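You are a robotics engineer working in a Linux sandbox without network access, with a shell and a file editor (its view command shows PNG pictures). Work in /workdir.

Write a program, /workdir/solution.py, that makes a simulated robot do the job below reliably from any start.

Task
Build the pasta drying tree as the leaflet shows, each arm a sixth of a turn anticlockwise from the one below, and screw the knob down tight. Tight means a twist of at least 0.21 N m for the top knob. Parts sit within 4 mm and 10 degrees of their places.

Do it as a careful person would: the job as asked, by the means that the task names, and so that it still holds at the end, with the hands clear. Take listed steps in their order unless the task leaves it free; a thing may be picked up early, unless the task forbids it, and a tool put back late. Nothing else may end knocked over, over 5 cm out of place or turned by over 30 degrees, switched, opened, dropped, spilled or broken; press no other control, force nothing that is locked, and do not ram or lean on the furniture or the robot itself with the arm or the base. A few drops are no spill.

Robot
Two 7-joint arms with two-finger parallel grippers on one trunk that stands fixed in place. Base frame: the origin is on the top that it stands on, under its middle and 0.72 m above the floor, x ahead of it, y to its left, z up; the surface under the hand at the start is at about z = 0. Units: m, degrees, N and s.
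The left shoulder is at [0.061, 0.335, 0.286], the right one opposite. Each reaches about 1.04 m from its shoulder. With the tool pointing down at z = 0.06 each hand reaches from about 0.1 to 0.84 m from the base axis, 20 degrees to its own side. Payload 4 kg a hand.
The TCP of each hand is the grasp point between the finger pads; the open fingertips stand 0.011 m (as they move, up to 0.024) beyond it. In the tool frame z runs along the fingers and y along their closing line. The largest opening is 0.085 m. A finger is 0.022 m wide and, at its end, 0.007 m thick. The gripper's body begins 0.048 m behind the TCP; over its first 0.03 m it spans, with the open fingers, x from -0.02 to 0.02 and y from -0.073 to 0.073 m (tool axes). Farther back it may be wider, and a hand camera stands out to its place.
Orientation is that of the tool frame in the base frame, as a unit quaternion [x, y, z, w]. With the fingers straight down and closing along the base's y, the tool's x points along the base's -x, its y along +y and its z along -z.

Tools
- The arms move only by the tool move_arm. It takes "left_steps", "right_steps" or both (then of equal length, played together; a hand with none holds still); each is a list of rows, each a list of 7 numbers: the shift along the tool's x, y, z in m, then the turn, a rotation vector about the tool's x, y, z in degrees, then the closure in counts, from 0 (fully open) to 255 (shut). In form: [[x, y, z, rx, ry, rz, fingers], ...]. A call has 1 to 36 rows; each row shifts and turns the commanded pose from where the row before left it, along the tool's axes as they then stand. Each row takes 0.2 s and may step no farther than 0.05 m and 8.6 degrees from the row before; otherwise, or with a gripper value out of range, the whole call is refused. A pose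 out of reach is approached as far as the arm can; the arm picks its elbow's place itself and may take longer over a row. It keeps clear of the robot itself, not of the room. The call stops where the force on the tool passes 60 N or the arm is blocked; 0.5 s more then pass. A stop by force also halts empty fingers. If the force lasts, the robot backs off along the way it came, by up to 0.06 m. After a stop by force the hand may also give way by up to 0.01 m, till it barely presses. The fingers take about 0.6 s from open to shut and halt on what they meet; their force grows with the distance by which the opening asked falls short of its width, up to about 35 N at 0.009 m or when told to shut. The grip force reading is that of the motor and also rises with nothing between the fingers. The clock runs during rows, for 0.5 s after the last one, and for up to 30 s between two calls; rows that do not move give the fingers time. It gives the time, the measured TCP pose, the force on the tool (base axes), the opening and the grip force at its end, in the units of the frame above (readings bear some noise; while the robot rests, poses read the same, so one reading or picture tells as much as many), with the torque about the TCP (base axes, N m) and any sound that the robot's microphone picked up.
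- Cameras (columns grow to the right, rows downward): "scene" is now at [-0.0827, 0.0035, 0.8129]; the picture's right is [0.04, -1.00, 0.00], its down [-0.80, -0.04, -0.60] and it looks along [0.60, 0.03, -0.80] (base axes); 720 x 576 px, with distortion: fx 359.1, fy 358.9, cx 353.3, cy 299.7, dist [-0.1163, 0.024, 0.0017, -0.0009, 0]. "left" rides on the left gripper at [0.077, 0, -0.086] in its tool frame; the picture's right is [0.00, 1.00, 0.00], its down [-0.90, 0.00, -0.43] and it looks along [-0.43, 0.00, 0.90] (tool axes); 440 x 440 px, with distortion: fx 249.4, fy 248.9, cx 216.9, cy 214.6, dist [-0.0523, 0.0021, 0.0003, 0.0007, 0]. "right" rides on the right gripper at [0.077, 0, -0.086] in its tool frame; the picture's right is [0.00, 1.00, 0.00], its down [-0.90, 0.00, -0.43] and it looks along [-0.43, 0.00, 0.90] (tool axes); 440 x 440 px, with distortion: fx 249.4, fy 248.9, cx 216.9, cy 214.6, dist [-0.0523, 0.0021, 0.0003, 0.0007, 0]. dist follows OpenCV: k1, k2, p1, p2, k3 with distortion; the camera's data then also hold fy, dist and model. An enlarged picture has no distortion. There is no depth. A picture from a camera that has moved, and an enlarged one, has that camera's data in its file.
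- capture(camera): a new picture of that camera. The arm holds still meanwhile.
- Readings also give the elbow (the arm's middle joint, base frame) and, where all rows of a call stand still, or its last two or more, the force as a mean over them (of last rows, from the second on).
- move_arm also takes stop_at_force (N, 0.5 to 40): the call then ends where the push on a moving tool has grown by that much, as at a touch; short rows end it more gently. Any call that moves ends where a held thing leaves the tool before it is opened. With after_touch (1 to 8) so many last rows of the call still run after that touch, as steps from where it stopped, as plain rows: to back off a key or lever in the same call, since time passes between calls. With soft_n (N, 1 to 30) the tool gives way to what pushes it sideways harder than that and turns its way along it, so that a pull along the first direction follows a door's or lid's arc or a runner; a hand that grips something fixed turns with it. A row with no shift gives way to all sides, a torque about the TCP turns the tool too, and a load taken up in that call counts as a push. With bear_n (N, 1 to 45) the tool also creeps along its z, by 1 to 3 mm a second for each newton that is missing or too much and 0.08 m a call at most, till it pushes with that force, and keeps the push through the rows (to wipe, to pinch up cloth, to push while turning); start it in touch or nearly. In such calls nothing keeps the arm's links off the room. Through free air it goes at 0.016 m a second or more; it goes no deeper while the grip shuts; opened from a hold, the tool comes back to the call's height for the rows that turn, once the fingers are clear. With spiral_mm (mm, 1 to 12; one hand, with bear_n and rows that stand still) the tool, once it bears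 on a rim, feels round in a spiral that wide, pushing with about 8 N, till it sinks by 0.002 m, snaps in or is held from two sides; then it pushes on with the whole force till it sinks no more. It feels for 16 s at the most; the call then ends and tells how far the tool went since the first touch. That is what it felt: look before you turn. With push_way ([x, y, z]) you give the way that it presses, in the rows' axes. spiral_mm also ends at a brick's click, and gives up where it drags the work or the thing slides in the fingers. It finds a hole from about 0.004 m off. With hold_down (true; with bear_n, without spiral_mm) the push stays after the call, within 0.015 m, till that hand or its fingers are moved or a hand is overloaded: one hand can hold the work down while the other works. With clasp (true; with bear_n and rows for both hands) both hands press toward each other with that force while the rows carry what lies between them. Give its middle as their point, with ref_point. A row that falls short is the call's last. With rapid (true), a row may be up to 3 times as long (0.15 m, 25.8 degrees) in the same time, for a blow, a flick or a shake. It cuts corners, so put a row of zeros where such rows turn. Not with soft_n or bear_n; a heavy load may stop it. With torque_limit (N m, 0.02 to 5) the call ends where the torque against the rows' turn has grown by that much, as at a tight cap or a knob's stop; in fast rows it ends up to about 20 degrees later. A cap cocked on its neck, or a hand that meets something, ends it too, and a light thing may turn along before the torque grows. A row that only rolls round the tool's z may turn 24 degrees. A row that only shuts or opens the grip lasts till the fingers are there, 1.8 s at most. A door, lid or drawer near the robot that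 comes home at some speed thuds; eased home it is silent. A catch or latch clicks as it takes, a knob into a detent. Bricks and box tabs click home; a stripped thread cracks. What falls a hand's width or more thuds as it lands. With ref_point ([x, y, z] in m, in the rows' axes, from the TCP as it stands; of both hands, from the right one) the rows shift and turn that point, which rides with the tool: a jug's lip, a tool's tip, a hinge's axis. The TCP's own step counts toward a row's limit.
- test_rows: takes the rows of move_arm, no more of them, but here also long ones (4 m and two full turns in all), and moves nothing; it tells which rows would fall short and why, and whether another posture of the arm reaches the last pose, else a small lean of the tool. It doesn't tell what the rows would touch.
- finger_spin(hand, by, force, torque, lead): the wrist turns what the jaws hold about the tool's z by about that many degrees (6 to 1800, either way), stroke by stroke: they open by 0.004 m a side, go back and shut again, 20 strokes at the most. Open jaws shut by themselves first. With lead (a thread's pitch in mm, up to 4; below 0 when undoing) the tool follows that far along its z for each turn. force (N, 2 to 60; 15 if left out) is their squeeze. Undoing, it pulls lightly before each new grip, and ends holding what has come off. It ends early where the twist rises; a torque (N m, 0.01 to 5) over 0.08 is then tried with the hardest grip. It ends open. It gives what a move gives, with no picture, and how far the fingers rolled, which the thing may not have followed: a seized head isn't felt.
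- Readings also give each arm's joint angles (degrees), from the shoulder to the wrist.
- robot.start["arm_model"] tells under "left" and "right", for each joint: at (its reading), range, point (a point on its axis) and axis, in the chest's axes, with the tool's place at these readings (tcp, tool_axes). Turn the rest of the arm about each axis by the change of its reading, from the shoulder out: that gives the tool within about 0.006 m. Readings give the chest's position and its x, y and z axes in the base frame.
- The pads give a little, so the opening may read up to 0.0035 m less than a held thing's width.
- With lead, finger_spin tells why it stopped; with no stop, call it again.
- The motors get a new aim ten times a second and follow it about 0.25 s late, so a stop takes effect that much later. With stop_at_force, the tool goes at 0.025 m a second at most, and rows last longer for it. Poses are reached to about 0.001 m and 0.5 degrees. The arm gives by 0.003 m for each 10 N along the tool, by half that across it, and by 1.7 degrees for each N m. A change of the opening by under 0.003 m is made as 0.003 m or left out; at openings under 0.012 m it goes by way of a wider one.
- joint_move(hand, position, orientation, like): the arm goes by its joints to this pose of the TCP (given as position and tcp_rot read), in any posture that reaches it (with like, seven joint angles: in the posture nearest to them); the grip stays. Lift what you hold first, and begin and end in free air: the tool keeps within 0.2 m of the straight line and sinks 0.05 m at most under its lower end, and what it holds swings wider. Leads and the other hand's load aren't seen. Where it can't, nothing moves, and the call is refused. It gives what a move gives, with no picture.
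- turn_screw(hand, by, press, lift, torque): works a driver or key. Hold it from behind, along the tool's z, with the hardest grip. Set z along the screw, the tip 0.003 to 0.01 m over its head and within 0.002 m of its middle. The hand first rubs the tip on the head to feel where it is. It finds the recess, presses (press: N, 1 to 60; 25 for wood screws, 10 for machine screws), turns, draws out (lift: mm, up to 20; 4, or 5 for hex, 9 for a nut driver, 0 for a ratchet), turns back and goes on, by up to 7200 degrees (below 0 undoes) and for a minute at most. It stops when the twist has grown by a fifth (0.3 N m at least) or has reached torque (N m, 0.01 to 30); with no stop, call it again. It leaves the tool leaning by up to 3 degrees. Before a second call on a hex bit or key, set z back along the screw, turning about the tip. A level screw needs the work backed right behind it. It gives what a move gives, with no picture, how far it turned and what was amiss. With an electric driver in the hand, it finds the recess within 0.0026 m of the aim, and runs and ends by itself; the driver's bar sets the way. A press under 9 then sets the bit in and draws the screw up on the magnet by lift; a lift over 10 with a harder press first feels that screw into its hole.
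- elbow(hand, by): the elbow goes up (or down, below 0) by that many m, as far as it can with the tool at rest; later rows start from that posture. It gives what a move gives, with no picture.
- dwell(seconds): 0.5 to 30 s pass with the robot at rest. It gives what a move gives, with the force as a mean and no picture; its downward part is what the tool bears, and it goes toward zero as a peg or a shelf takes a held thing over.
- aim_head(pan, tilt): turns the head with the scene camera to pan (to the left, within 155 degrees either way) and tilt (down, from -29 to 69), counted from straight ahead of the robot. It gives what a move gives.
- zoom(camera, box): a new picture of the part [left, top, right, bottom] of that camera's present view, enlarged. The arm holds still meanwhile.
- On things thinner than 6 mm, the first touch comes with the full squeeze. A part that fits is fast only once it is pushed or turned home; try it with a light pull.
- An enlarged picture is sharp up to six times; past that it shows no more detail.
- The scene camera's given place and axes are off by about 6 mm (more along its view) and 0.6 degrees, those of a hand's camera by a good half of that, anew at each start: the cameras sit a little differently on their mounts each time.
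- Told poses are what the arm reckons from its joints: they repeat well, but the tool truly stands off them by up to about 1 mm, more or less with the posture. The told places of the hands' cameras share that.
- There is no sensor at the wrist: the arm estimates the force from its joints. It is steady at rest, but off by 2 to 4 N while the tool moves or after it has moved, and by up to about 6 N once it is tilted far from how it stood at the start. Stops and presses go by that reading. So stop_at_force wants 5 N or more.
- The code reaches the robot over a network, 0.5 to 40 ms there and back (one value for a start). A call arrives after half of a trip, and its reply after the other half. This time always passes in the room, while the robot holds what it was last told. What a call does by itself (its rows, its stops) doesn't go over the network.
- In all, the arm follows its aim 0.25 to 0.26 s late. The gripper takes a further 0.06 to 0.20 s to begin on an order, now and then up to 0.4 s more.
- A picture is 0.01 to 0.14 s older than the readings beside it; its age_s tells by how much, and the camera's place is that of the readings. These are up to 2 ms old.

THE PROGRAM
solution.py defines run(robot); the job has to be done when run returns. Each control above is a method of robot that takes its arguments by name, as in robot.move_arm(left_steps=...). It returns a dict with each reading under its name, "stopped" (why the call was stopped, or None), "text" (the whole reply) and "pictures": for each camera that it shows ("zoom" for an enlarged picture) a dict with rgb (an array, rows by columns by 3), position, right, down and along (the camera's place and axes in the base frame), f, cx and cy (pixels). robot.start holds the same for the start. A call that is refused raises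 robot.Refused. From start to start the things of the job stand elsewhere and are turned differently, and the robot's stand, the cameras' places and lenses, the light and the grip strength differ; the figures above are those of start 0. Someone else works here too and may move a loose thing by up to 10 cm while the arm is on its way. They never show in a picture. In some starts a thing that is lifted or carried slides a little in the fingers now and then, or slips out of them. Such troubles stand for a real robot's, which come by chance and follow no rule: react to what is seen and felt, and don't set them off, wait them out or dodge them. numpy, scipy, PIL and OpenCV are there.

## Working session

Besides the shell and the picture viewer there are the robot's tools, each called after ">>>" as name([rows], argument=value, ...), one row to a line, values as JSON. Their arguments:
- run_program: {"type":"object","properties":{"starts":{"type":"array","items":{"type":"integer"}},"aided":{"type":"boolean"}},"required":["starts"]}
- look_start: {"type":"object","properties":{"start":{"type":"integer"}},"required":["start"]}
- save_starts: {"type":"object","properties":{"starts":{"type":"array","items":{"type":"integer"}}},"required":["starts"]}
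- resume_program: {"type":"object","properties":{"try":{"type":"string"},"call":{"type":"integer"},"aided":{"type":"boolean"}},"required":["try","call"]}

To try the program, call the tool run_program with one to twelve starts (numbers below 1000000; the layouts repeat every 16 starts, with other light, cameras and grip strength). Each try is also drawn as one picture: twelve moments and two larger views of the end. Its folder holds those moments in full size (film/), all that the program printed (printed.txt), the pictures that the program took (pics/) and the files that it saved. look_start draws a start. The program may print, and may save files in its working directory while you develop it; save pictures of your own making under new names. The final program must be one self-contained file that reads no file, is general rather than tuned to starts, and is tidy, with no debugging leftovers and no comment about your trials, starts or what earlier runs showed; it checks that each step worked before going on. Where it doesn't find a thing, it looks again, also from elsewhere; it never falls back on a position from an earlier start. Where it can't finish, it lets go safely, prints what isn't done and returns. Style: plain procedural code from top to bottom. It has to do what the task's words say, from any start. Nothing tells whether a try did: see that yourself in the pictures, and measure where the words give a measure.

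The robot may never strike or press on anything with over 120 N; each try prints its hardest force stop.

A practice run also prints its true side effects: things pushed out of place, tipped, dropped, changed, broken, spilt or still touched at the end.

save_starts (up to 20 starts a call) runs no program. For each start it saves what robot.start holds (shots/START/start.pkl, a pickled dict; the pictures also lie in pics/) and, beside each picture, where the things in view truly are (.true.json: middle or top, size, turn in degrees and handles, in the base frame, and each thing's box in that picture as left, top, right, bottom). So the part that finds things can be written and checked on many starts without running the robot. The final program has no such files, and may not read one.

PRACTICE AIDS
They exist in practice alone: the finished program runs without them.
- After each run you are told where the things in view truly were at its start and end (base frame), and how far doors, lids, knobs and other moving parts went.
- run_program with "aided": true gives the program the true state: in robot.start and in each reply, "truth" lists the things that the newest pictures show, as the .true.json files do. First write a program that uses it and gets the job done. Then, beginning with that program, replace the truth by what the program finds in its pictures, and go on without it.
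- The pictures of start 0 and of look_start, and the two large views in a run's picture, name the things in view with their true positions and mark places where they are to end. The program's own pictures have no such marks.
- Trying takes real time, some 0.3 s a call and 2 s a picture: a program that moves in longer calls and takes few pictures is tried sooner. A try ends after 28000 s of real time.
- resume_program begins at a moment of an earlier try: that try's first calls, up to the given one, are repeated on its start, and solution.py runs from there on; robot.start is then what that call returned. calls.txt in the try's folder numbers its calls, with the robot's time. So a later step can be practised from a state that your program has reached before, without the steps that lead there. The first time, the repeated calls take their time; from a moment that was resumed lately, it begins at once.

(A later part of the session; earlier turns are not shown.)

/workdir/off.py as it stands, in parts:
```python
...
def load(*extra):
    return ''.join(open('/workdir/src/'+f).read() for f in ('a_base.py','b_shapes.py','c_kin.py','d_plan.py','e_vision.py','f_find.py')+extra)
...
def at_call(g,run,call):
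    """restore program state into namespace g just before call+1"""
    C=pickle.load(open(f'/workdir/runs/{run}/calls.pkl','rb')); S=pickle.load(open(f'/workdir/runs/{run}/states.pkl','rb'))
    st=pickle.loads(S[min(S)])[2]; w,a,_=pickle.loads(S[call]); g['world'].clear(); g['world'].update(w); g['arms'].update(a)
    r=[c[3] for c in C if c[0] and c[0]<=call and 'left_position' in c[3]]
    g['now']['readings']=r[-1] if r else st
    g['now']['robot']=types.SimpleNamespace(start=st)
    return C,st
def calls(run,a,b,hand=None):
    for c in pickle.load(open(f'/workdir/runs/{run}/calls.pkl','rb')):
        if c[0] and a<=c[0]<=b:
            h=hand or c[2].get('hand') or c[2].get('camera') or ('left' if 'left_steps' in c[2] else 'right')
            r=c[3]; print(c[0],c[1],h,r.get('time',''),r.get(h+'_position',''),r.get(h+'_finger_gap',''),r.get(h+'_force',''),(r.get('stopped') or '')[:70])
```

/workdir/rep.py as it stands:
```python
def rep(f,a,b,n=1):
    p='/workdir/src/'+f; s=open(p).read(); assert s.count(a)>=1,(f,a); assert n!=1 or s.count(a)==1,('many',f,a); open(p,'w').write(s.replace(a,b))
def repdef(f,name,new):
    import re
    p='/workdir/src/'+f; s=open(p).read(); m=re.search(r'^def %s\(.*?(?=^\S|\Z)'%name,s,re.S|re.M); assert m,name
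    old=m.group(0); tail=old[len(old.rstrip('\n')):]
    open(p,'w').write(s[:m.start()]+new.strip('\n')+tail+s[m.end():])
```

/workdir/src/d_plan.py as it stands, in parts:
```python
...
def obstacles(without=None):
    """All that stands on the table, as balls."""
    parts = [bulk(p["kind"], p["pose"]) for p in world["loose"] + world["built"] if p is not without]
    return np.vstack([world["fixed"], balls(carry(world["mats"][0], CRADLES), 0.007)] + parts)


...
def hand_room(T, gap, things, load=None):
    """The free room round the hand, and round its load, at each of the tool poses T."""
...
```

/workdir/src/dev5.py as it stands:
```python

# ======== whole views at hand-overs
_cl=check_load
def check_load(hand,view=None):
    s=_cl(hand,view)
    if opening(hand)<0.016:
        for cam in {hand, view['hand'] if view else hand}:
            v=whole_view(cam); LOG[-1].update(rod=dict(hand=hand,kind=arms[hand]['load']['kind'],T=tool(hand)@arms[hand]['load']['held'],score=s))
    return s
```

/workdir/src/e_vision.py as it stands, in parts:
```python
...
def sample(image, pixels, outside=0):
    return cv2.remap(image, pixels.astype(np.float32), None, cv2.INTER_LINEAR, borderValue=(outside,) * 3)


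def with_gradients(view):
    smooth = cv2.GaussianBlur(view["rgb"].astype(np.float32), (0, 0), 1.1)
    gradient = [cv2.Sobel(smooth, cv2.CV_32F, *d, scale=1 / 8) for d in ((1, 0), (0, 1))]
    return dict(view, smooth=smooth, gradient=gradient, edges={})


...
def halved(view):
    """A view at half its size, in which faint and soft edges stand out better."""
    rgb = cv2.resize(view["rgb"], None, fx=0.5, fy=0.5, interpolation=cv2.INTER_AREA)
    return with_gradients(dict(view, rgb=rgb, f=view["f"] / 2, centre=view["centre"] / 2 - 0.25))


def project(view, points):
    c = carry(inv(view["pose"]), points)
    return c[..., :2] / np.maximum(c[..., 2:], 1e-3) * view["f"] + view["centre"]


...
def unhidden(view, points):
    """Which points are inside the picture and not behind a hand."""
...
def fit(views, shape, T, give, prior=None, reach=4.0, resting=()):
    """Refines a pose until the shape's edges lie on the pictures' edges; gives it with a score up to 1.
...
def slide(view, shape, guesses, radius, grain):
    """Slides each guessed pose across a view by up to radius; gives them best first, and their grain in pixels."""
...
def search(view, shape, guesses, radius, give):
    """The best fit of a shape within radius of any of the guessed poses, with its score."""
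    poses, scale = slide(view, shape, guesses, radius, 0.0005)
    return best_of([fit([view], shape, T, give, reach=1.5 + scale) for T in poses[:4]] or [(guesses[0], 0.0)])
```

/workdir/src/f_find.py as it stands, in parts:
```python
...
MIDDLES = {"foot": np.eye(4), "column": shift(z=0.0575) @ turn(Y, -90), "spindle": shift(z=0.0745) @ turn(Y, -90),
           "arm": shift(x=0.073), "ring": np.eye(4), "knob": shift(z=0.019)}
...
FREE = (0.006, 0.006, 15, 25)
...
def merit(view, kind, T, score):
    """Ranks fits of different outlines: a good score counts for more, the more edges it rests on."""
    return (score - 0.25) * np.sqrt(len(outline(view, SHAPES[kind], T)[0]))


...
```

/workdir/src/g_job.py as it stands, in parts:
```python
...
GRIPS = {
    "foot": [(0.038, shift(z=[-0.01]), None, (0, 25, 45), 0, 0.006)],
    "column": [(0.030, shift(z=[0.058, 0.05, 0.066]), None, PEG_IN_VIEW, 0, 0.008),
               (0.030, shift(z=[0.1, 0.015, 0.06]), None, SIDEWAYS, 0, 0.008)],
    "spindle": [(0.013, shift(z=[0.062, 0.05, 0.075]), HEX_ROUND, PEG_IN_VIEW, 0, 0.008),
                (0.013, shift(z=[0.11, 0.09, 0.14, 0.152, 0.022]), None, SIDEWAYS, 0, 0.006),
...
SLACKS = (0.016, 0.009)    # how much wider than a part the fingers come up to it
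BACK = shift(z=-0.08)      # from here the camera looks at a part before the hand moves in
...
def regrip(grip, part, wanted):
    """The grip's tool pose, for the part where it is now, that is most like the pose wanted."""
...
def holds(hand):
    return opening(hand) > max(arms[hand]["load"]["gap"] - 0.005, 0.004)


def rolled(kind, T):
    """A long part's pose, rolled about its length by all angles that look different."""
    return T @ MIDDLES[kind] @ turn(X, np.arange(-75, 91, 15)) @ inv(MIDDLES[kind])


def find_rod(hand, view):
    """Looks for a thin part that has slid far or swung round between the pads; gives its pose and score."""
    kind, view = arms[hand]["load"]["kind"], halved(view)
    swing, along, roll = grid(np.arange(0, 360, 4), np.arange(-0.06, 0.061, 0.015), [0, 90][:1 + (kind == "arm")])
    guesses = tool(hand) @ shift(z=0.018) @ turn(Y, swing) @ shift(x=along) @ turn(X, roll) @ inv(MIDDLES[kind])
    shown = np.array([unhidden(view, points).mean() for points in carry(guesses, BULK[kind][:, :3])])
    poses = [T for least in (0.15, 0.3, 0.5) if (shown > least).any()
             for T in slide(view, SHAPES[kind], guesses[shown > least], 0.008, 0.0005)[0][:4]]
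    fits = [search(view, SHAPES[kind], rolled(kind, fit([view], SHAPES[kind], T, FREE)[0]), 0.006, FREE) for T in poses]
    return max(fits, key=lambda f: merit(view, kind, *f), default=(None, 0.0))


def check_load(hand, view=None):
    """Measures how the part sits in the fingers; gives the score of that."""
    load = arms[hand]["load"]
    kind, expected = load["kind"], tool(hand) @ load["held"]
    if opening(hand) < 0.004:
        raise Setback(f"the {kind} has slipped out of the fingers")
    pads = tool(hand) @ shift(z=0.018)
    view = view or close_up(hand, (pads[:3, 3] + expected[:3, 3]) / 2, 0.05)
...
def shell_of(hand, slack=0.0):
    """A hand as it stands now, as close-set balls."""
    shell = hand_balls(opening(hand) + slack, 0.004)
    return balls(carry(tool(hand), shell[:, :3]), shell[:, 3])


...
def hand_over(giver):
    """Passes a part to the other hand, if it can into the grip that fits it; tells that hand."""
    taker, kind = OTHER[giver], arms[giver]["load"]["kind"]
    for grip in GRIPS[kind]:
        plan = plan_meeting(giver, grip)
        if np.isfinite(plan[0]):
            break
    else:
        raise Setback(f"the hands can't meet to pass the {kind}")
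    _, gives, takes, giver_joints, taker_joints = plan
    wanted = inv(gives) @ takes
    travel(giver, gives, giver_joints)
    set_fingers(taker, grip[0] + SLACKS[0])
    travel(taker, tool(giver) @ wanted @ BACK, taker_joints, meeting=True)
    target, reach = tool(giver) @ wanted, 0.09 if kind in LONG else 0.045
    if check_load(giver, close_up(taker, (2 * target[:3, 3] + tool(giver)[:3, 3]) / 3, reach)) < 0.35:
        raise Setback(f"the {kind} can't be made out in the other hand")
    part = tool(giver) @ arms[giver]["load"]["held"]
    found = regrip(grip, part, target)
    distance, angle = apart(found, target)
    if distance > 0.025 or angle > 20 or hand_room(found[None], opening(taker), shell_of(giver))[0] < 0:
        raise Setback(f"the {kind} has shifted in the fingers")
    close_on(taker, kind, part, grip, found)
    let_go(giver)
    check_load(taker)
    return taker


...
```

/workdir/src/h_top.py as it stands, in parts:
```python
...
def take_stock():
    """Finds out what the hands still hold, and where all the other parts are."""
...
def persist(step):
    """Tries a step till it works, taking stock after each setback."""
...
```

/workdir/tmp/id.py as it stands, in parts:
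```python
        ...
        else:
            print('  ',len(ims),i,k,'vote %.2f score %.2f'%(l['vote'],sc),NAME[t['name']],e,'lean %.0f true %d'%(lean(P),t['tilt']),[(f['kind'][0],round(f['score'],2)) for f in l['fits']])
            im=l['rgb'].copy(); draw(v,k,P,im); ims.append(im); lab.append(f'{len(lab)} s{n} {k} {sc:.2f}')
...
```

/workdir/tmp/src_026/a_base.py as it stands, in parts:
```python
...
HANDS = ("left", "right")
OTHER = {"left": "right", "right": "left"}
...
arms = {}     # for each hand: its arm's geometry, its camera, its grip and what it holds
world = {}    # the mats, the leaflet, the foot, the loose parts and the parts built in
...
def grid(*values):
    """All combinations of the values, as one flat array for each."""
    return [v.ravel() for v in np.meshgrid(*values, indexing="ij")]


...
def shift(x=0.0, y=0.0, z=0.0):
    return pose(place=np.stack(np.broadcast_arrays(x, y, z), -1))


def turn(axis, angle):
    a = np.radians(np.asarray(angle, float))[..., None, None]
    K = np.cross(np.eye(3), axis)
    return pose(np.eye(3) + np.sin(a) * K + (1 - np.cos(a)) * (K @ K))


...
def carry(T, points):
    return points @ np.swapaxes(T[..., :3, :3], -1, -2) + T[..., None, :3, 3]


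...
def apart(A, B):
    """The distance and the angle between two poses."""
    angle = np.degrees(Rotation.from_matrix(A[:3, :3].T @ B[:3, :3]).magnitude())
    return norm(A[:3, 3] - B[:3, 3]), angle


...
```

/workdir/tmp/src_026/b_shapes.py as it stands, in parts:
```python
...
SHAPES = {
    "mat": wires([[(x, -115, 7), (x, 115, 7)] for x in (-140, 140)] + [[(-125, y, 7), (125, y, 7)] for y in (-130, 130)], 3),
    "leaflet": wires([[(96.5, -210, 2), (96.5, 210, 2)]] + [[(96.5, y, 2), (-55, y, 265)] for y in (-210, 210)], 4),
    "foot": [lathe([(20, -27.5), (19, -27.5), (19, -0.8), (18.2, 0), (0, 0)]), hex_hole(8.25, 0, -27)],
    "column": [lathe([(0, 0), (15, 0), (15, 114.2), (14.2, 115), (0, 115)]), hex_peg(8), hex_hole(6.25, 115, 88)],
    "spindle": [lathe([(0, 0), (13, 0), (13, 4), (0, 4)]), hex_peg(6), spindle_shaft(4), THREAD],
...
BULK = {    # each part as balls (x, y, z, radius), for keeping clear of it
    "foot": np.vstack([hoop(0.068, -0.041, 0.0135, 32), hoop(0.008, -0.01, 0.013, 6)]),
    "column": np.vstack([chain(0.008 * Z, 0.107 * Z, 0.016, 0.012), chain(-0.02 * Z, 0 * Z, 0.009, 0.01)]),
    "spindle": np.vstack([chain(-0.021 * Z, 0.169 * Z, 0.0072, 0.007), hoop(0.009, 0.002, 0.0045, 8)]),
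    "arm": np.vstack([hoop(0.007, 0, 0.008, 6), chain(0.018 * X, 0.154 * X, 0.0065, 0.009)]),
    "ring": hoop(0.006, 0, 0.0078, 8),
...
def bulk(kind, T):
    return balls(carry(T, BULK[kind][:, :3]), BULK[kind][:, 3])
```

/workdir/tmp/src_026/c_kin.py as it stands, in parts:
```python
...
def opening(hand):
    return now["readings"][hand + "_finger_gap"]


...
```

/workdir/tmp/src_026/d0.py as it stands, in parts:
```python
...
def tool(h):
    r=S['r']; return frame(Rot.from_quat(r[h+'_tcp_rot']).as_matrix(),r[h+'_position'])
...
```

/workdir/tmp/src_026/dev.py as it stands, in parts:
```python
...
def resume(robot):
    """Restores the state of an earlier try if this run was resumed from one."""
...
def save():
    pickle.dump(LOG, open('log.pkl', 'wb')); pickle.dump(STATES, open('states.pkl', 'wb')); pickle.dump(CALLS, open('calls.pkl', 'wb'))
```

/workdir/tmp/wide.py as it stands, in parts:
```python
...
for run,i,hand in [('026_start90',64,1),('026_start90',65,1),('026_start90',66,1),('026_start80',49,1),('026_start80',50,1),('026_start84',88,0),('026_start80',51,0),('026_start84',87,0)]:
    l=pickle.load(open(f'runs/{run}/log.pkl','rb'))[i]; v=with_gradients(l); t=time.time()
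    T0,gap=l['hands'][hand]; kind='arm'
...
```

View /workdir/tmp/a.png

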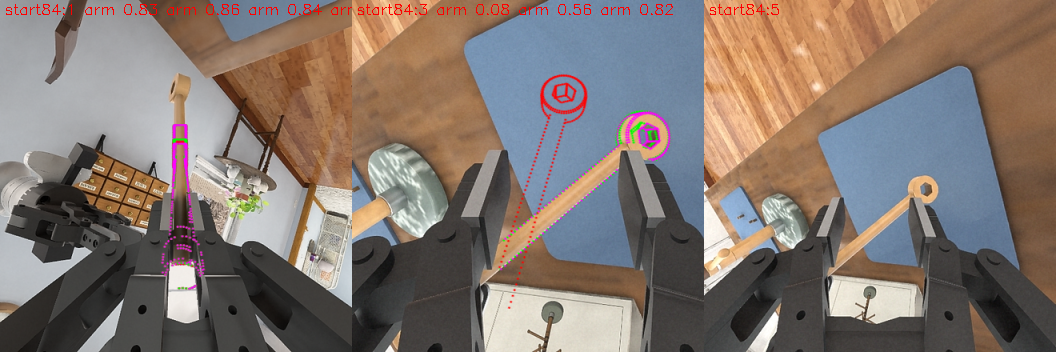

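```bash
cd /workdir && cat > src/dev6.py <<'EOF'

# ======== short resumed test: only the next parts
def run(robot):
    try:
        resume(robot); n=len(world['built'])
        for h in HANDS:
            if arms[h]['load'] and not holds(h): take_stock()
        for _ in range(4): persist(add_next_part)
    except Exception: print(traceback.format_exc()[-900:])
    finally: save()
EOF
./build.sh src/dev.py src/dev2.py src/dev5.py src/dev6.py; echo "026_start90 227" > resume.txt
```

```text
(no output)
```

>>> resume_program(try="026_start90", call=227)

```text
start 90: the program ran to its end; ended at 624 s after 148 calls; force stops 0; side effects: none; picture: runs/028_start90/film.png
truly, at the start (base frame, m): pasta tree foot middle [0.577, 0.098, 0.027], turned 80.0 degrees; wooden column middle [0.53, 0.346, 0.023], turned 90.0 degrees; hex spindle middle [0.525, 0.415, 0.022], turned 90.0 degrees; drying arm middle [0.589, -0.285, 0.015], turned -179.0 degrees; spacer ring middle [0.59, 0.294, 0.007], turned 31.0 degrees; drying arm middle [0.554, -0.243, 0.015], turned 1.0 degrees; spacer ring middle [0.501, 0.577, 0.012], turned -62.0 degrees; drying arm middle [0.587, -0.199, 0.015], turned -179.0 degrees; spacer ring middle [0.656, 0.409, 0.015], turned 13.0 degrees; drying arm middle [0.552, -0.157, 0.015], turned 1.0 degrees; spacer ring middle [0.368, 0.409, 0.007], turned -32.0 degrees; drying arm middle [0.585, -0.113, 0.015], turned -179.0 degrees; spacer ring middle [0.671, 0.484, 0.013], turned 67.0 degrees; drying arm middle [0.55, -0.071, 0.015], turned 1.0 degrees; top knob middle [0.373, 0.575, 0.019], turned 109.0 degrees; arm board middle [0.569, -0.178, 0.004], turned 91.0 degrees
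truly, at the end (base frame, m): pasta tree foot middle [0.577, 0.098, 0.027], turned 80.0 degrees; wooden column middle [0.577, 0.098, 0.098], turned -161.0 degrees; hex spindle middle [0.577, 0.099, 0.243], turned -161.0 degrees; drying arm middle [0.589, -0.285, 0.015], turned -179.0 degrees; spacer ring middle [0.577, 0.099, 0.278], turned -135.0 degrees; drying arm middle [0.554, -0.243, 0.015], turned 1.0 degrees; spacer ring middle [0.577, 0.099, 0.25], turned -3.0 degrees; drying arm middle [0.508, 0.075, 0.259], turned -161.0 degrees; spacer ring middle [0.578, 0.099, 0.193], turned -18.0 degrees; drying arm middle [0.522, 0.146, 0.231], turned 139.0 degrees; spacer ring middle [0.368, 0.409, 0.007], turned -32.0 degrees; drying arm middle [0.591, 0.17, 0.204], turned 79.0 degrees; spacer ring middle [0.578, 0.099, 0.221], turned -4.0 degrees; drying arm middle [0.646, 0.124, 0.178], turned 20.0 degrees; top knob middle [0.373, 0.575, 0.019], turned 109.0 degrees; spindle board middle [0.525, 0.43, 0.012], turned 91.0 degrees
Setback: the arm has shifted in the fingers.
Setback: the arm has shifted in the fingers.
Setback: the ring lies otherwise than it seemed.
```

```bash
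cd /workdir && rm resume.txt; grep -v refused runs/028_start90/trace.txt | cut -c1-150
```

```text
[235 366] check_load #1 right 0.69 [ 42.5  -5.7 -10. ] lean 85.3 head 77.7
[237 366] !! hand_over the arm has shifted in the fingers
[238 380] survey done
[249 406] check_load #5 right 0.71 [35.1 -2.6 16.5] lean 176.7 head -177.6
[251 406] !! hand_over the arm has shifted in the fingers
[252 419] survey done
[261 441] check_load #8 right 0.62 [36.1 -4.2 18.9] lean 171.0 head 177.0
[266 446] close_on left arm grip 0 gap 0.0281 toolz [ 0.16 -0.75 -0.64] F [-1.4, -2.0, 1.8]
[269 448] check_load #11 left 0.63 [ 12.5   0.5 -18.7] lean 51.9 head -174.8
[269 448] hand_over done
[275 463] check_load #12 left 0.72 [12.7 -0.5 18.6] lean 128.6 head 175.4
[275 463] sight_seat #12 arm tip 0.54 moved [ 0.7 -0.3  0. ] lean 0.0 head -0.0 aim -0.4
[278 470] lower left rest -0.1 gap 0.0281 F [-1.3, -0.4, 2.9] 
[281 473] look_on_tree #13 arm 0.69 [1.4 2.2 1.7] lean 5.4 head 0.3
[281 473] add_next_part === 7 arm cpu 35
[285 479] identify #14 0.82 ring [500.9 572.5   7. ] lean 0.0 head -154.5
[285 479] !! pick the ring lies otherwise than it seemed
[285 479] survey done
[288 484] identify #15 0.71 ring [501.  572.8   7. ] lean 0.0 head -9.6
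[292 488] close_on left ring grip 2 gap 0.0244 toolz [ 0.  0. -1.] F [-0.1, -0.5, 0.3]
[302 510] check_load #16 left 0.77 [ 0.4 -0.6 26.1] lean 179.9 head 110.2
[305 514] close_on right ring grip 0 gap 0.0248 toolz [-0.19  0.98 -0.05] F [0.8, -1.0, 4.7]
[308 516] check_load #17 right 0.72 [ 11.5   6.6 -18.8] lean 52.1 head -151.7
[308 516] hand_over done
[317 531] check_load #18 right 0.61 [12.  -3.7 18.2] lean 128.2 head 165.0
[317 531] sight_seat #18 ring tip 0.61 moved [-3.4 -0.6  0. ] lean 0.0 head 0.0 aim 0.0
[320 538] lower right rest 1.5 gap 0.0248 F [0.4, -1.5, 4.8] 
[323 540] look_on_tree #19 ring 0.77 [ 1.5 -1.3  2.3] lean 6.3 head 1.6
[323 540] add_next_part === 8 ring cpu 39
[328 549] identify #20 0.79 arm [ 659.2 -196.9   15. ] lean 0.0 head -178.8
[331 553] close_on right arm grip 0 gap 0.0276 toolz [ 0.75 -0.25 -0.62] F [3.1, 0.3, -1.1]
[333 554] check_load #21 right 0.76 [11.3 -4.2 18.3] lean 128.0 head 160.6
[336 561] check_load #22 right 0.79 [11.2 -4.7 18.6] lean 127.9 head 160.6
[336 561] sight_seat #22 arm tip 0.64 moved [0.4 0.1 0. ] lean 0.0 head 0.0 aim 0.3
[339 567] lower right rest 0.8 gap 0.0276 F [0.9, 0.1, 1.4] 
[342 570] look_on_tree #23 arm 0.72 [3.  4.2 1.4] lean 3.9 head -0.9
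[342 570] add_next_part === 9 arm cpu 41
[345 577] identify #24 0.73 ring [589.6 288.8   7. ] lean 0.0 head -20.2
[348 581] close_on left ring grip 3 gap 0.0232 toolz [ 0.05 -0.57 -0.82] F [-1.3, -1.9, 0.1]
[358 602] check_load #25 left 0.81 [-3.   5.3 19.6] lean 145.1 head -65.0
[362 607] close_on right ring grip 0 gap 0.0239 toolz [-0.03  0.84 -0.54] F [-0.7, -0.9, 1.6]
[365 609] check_load #26 right 0.73 [ 11.7   3.5 -18. ] lean 51.4 head -157.2
[365 609] hand_over done
[368 615] check_load #27 right 0.66 [11.8 -2.3 17.1] lean 127.7 head 164.7
[368 615] sight_seat #27 ring tip 0.53 moved [ 3.5 -0.3  0. ] lean 0.0 head 0.0 aim 0.0
[372 621] lower right rest 1.6 gap 0.0232 F [0.5, 1.8, 4.3] 
[375 624] look_on_tree #28 ring 0.73 [0.9 0.6 1.7] lean 4.2 head 1.4
[375 624] add_next_part === 10 ring cpu 43
```

```bash
cd /workdir && cat > tmp/q2.py <<'EOF'
import sys; sys.path.insert(0,'/workdir')
from off import *
exec(load('g_job.py','h_top.py'))
np.set_printoptions(precision=4,suppress=True,linewidth=200)
for run,call,giver in [('026_start86',448,'left'),('025_start77',447,None)]:
    at_call(globals(),run,call)
    giver=next(h for h in HANDS if arms[h]['load']); taker=OTHER[giver]
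    target=tool(taker)@inv(BACK); part=tool(giver)@arms[giver]['load']['held']
    print(run,giver,opening(taker),opening(giver))
    for gi,grip in enumerate(GRIPS['knob']):
        found=regrip(grip,part,target)
        print(gi,apart(found,target),[hand_room(found[None],g,shell_of(giver))[0].round(4) for g in (opening(taker),grip[0]+SLACKS[1])], hand_room(found[None],grip[0]+SLACKS[1],shell_of(giver,SLACKS[1]))[0].round(4), hand_room(found[None],opening(taker),obstacles())[0].round(3))
    calls(run,call-3,call)
EOF
python3 tmp/q2.py
```

```text
026_start86 left 0.0476 0.0316
0 (np.float64(0.0017983831576148877), np.float64(0.5205239434513569)) [np.float64(-0.001), np.float64(-0.0009)] 0.0029 0.053
1 (np.float64(0.016083529797564756), np.float64(89.70342138040566)) [np.float64(-0.004), np.float64(-0.004)] -0.004 -0.021
2 (np.float64(0.02876808004894765), np.float64(89.70342138040566)) [np.float64(-0.004), np.float64(-0.004)] -0.004 -0.032
3 (np.float64(0.017214199093672052), np.float64(24.700055834814837)) [np.float64(0.0), np.float64(0.0)] 0.0024 0.016
445 joint_move right 726.6 [0.1057, -0.5387, 0.2837] 0.0476 [1.0, -0.8, 1.9] 
446 joint_move right 729.0 [0.1173, -0.4186, 0.2879] 0.0476 [-0.4, -2.3, 0.6] 
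447 joint_move right 731.5 [0.2272, -0.4696, 0.1292] 0.0476 [-0.1, -2.6, 1.9] 
448 zoom right     
025_start77 right 0.0488 0.0316
0 (np.float64(0.0012035720231503197), np.float64(3.7806310243029286)) [np.float64(-0.0007), np.float64(0.0)] 0.0035 0.117
1 (np.float64(0.01897950010236096), np.float64(86.37502932368712)) [np.float64(-0.004), np.float64(-0.004)] -0.004 0.173
2 (np.float64(0.036743610640000354), np.float64(86.37502932368712)) [np.float64(-0.004), np.float64(-0.004)] -0.004 0.162
3 (np.float64(0.010271484913209797), np.float64(21.403054063377652)) [np.float64(0.0), np.float64(0.0)] 0.0033 0.151
444 joint_move right 712.6 [0.3045, -0.0767, 0.3155] 0.0316 [0.3, 0.8, 1.0] 
445 move_arm left 713.5 [0.5113, 0.1703, 0.2594] 0.0488 [-0.8, -1.0, 0.2] 
446 joint_move left 717.1 [0.3595, -0.0102, 0.338] 0.0488 [-2.1, 0.1, -0.8] 
447 zoom left     
```

```bash
cd /workdir && python3 - <<'EOF'
from rep import *
rep('g_job.py','hand_room(found[None], opening(taker), shell_of(giver))[0] < 0:','hand_room(found[None], opening(taker), shell_of(giver))[0] < -0.0015:')
rep('g_job.py','''    poses = [T for least in (0.15, 0.3, 0.5) if (shown > least).any()
             for T in slide(view, SHAPES[kind], guesses[shown > least], 0.008, 0.0005)[0][:4]]
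''','''    groups = [guesses[(shown > least) & (shown <= most)] for least, most in ((0.15, 0.3), (0.3, 0.5), (0.5, 1))]
    poses = [T for group in groups if len(group) for T in slide(view, SHAPES[kind], group, 0.008, 0.0005)[0][:4]]
''')
EOF
cat > tmp/wide2.py <<'EOF'
import sys,time; sys.path.insert(0,'/workdir')
from off import *
exec(load('g_job.py','h_top.py'))
np.set_printoptions(precision=1,suppress=True,linewidth=200)
for run in ('027_start84','028_start90'):
    at_call(globals(),run,max(pickle.load(open(f'runs/{run}/states.pkl','rb')))) if 0 else None
    world.update(pickle.loads(next(iter(pickle.load(open(f'runs/{run}/states.pkl','rb')).values())))[0])
    for i,l in enumerate(pickle.load(open(f'runs/{run}/log.pkl','rb'))):
        if 'rod' not in l: continue
        r=l['rod']; h=r['hand']; arms[h]=dict(load=dict(kind=r['kind'])); T0=l['hands'][HANDS.index(h)][0]
        tool=lambda hand:T0; t=time.time()
        T,s=find_rod(h,with_gradients(l))
        print(run,i,'own' if l['hand']==h else 'other','%.1fs'%(time.time()-t),'score %.2f'%s,'ref %.2f'%r['score'],None if T is None else ((inv(T0)@T)[:3,3]*1e3,(inv(T0)@T)[:3,0].round(2).tolist()),(inv(T0)@r['T'])[:3,3]*1e3,(inv(T0)@r['T'])[:3,0].round(2).tolist())
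EOF
python3 tmp/wide2.py; ./build.sh && python3 chk.py | grep -v -e shadow -e 'unused local'
```

```text
027_start84 2 own 5.3s score 0.86 ref 0.83 (array([  4.7,   1.3, 114.4]), [0.03, -0.02, -1.0]) [ 18.3   2.  134.4] [-0.07, -0.02, -1.0]
027_start84 4 own 5.1s score 0.77 ref 0.82 (array([ 33.1,  -0.9, 113.6]), [-0.31, -0.02, -0.95]) [ 69.5  -2.8 123.5] [-0.57, -0.01, -0.82]
027_start84 5 other 4.2s score 0.77 ref 0.82 (array([ 67.7, -12.3, 119.7]), [-0.55, 0.35, -0.75]) [ 69.5  -2.8 123.5] [-0.57, -0.01, -0.82]
027_start84 7 own 6.4s score 0.80 ref 0.80 (array([ 23.2,   0.3, 132.3]), [-0.15, -0.0, -0.99]) [ 70.   -1.2 124.6] [-0.57, 0.01, -0.82]
027_start84 8 other 4.6s score 0.79 ref 0.80 (array([ 69.9,  -3.6, 123.2]), [-0.59, 0.1, -0.8]) [ 70.   -1.2 124.6] [-0.57, 0.01, -0.82]
028_start90 2 own 4.9s score 0.66 ref 0.69 (array([-110.1,   -7. ,   87.3]), [0.82, 0.02, -0.58]) [-4.4 -6.1 43.4] [0.21, -0.1, -0.97]
028_start90 3 other 5.3s score 0.74 ref 0.69 (array([  5.7, -11.7, -14.3]), [-0.79, -0.1, 0.6]) [-4.4 -6.1 43.4] [0.21, -0.1, -0.97]
028_start90 6 own 4.9s score 0.66 ref 0.71 (array([-104.3,   -0.7,   60. ]), [0.92, 0.01, -0.4]) [35.7  3.5 15.2] [-1.0, -0.04, 0.04]
028_start90 7 other 6.4s score 0.72 ref 0.71 (array([36.1,  4.7, 14.7]), [-1.0, -0.06, 0.05]) [35.7  3.5 15.2] [-1.0, -0.04, 0.04]
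028_start90 9 own 5.2s score 0.71 ref 0.62 (array([36.7,  0.1, 19.3]), [-1.0, -0.01, 0.02]) [36.6 -0.5 18.4] [-1.0, 0.05, 0.03]
028_start90 10 other 5.0s score 0.73 ref 0.62 (array([ -75.3,    3.1, -121.1]), [0.43, -0.03, 0.9]) [36.6 -0.5 18.4] [-1.0, 0.05, 0.03]
unused set()
long lines []
```

```bash
cd /workdir && python3 - <<'EOF'
from rep import *
repdef('g_job.py','find_rod','''
def find_rod(hand, view):
    """Looks for a thin part that has slid along its length, else anywhere between the pads; gives pose and score."""
    load, view, pads = arms[hand]["load"], halved(view), tool(hand) @ shift(z=0.018)
    kind, middle = load["kind"], tool(hand) @ load["held"] @ MIDDLES[load["kind"]]
    slid = middle @ shift(x=(inv(middle) @ pads)[0, 3] + np.arange(-0.07, 0.07, 0.008))
    swing, along, roll = grid(np.arange(0, 360, 4), np.arange(-0.06, 0.061, 0.015), [0, 90])
    best = (None, 0.0)
    for middles in (slid, pads @ turn(Y, swing) @ shift(x=along) @ turn(X, roll)):
        guesses = middles @ inv(MIDDLES[kind])
        shown = np.array([share_shown(view, kind, T) for T in guesses])
        groups = [guesses[(shown > least) & (shown <= most)] for least, most in ((0.15, 0.3), (0.3, 0.5), (0.5, 1))]
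        poses = [T for group in groups if len(group) for T in slide(view, SHAPES[kind], group, 0.008, 0.0005)[0][:4]]
        fits = [search(view, SHAPES[kind], rolled(kind, fit([view], SHAPES[kind], T, FREE)[0]), 0.006, FREE) for T in poses]
        best = max(fits + [best], key=lambda f: merit(view, kind, *f) if f[1] else 0)
        if best[1] > 0.6:
            break
    return best
''')
rep('g_job.py','''def find_rod(''','''def share_shown(view, kind, T):
    """How much of a held part a view shows; none, if wood would be where the picture is grey."""
    points = carry(T, BULK[kind][:, :3])
    shown = unhidden(view, points)
    red, _, blue = sample(view["smooth"], project(view, points)[None])[0].T
    grey = shown & (red < 1.15 * blue + 4) & (red < 240)
    return shown.mean() * (kind == "spindle" or grey.sum() < shown.sum() / 2)


def find_rod(''')
EOF
cat > tmp/wide2.py <<'EOF'
import sys,time; sys.path.insert(0,'/workdir')
from off import *
exec(load('g_job.py','h_top.py'))
np.set_printoptions(precision=1,suppress=True,linewidth=200)
rng=np.random.default_rng(0); res={}
for run in [r[5:] for a in sys.argv[2:] for r in sorted(glob.glob('runs/'+a+'*'))]:
    world.update(pickle.loads(list(pickle.load(open(f'runs/{run}/states.pkl','rb')).values())[-1])[0])
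    for i,l in enumerate(pickle.load(open(f'runs/{run}/log.pkl','rb'))):
        if 'rod' not in l or l['rod']['score']<.6: continue
        r=l['rod']; h=r['hand']; T0=l['hands'][HANDS.index(h)][0]; kind=r['kind']
        if l['hand']==h and 'own' not in sys.argv[1]: continue
        if kind not in ('arm','spindle'): continue
        tool=lambda hand:T0; pads=T0@shift(z=.018)
        for mode in ('slide','swing'):
            if mode not in sys.argv[1]: continue
            E=r['T']@MIDDLES[kind]@shift(x=rng.choice([-1,1])*rng.uniform(.03,.06))@inv(MIDDLES[kind])
            if mode=='swing': E=pads@turn(Y,rng.choice([-1,1])*rng.uniform(40,90))@inv(pads)@E
            arms[h]=dict(load=dict(kind=kind,held=inv(T0)@E)); t=time.time()
            T,s=find_rod(h,with_gradients(l))
            err=999 if T is None else norm(bulk(kind,T)[:,:3]-bulk(kind,r['T'])[:,:3],axis=1).max()*1e3
            key=(mode,'own' if l['hand']==h else 'other'); res.setdefault(key,[]).append(err)
            if err>15: print(run,i,kind,*key,'%.1fs'%(time.time()-t),'score %.2f err %.0f'%(s,err))
for k,v in res.items(): print(k,len(v),'good',sum(e<15 for e in v))
EOF
python3 tmp/wide2.py own,slide,swing 027 028
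```

```text
027_start84 2 arm swing own 5.7s score 0.86 err 25
027_start84 4 arm slide own 1.9s score 0.73 err 26
027_start84 4 arm swing own 1.6s score 0.61 err 152
027_start84 5 arm slide other 1.7s score 0.77 err 47
027_start84 5 arm swing other 3.2s score 0.77 err 47
027_start84 7 arm swing own 0.6s score 0.64 err 131
028_start90 2 arm slide own 6.3s score 0.66 err 119
028_start90 2 arm swing own 6.3s score 0.66 err 119
028_start90 3 arm slide other 5.6s score 0.74 err 235
028_start90 3 arm swing other 1.3s score 0.62 err 98
028_start90 6 arm swing own 5.2s score 0.66 err 161
028_start90 10 arm slide other 0.9s score 0.73 err 19
028_start90 10 arm swing other 1.1s score 0.63 err 149
('slide', 'own') 6 good 4
('swing', 'own') 6 good 1
('slide', 'other') 5 good 2
('swing', 'other') 5 good 2
```

```bash
cd /workdir && rm -f resume.txt; ./build.sh && python3 chk.py | grep -v -e shadow -e 'unused local'; ./build.sh src/dev.py src/dev2.py src/dev5.py; cat > judge.py <<'EOF'
# paste "truly at the end" lines on stdin: checks heights, turns and steps
import sys,re
for line in sys.stdin:
    P=[(n.strip(),*map(float,v)) for n,*v in re.findall(r'([a-z ]+) middle \[([-\d.]+), ([-\d.]+), ([-\d.]+)\], turned ([-\d.]+)',line)]
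    if not P: continue
    foot=next(p for p in P if 'foot' in p[0]); A=sorted((p for p in P if 'drying' in p[0]),key=lambda p:p[3])
    w=lambda a,m:(a+m/2)%m-m/2
    first=foot[4]+60*round((A[0][4]-foot[4])/60)
    print([round(w(a[4]-first-60*k,360)) for k,a in enumerate(A)],[round(1000*(a[3]-.179-.028*k)) for k,a in enumerate(A)],[p[3] for p in P if 'knob' in p[0]])
EOF
```

```text
unused set()
long lines []
```

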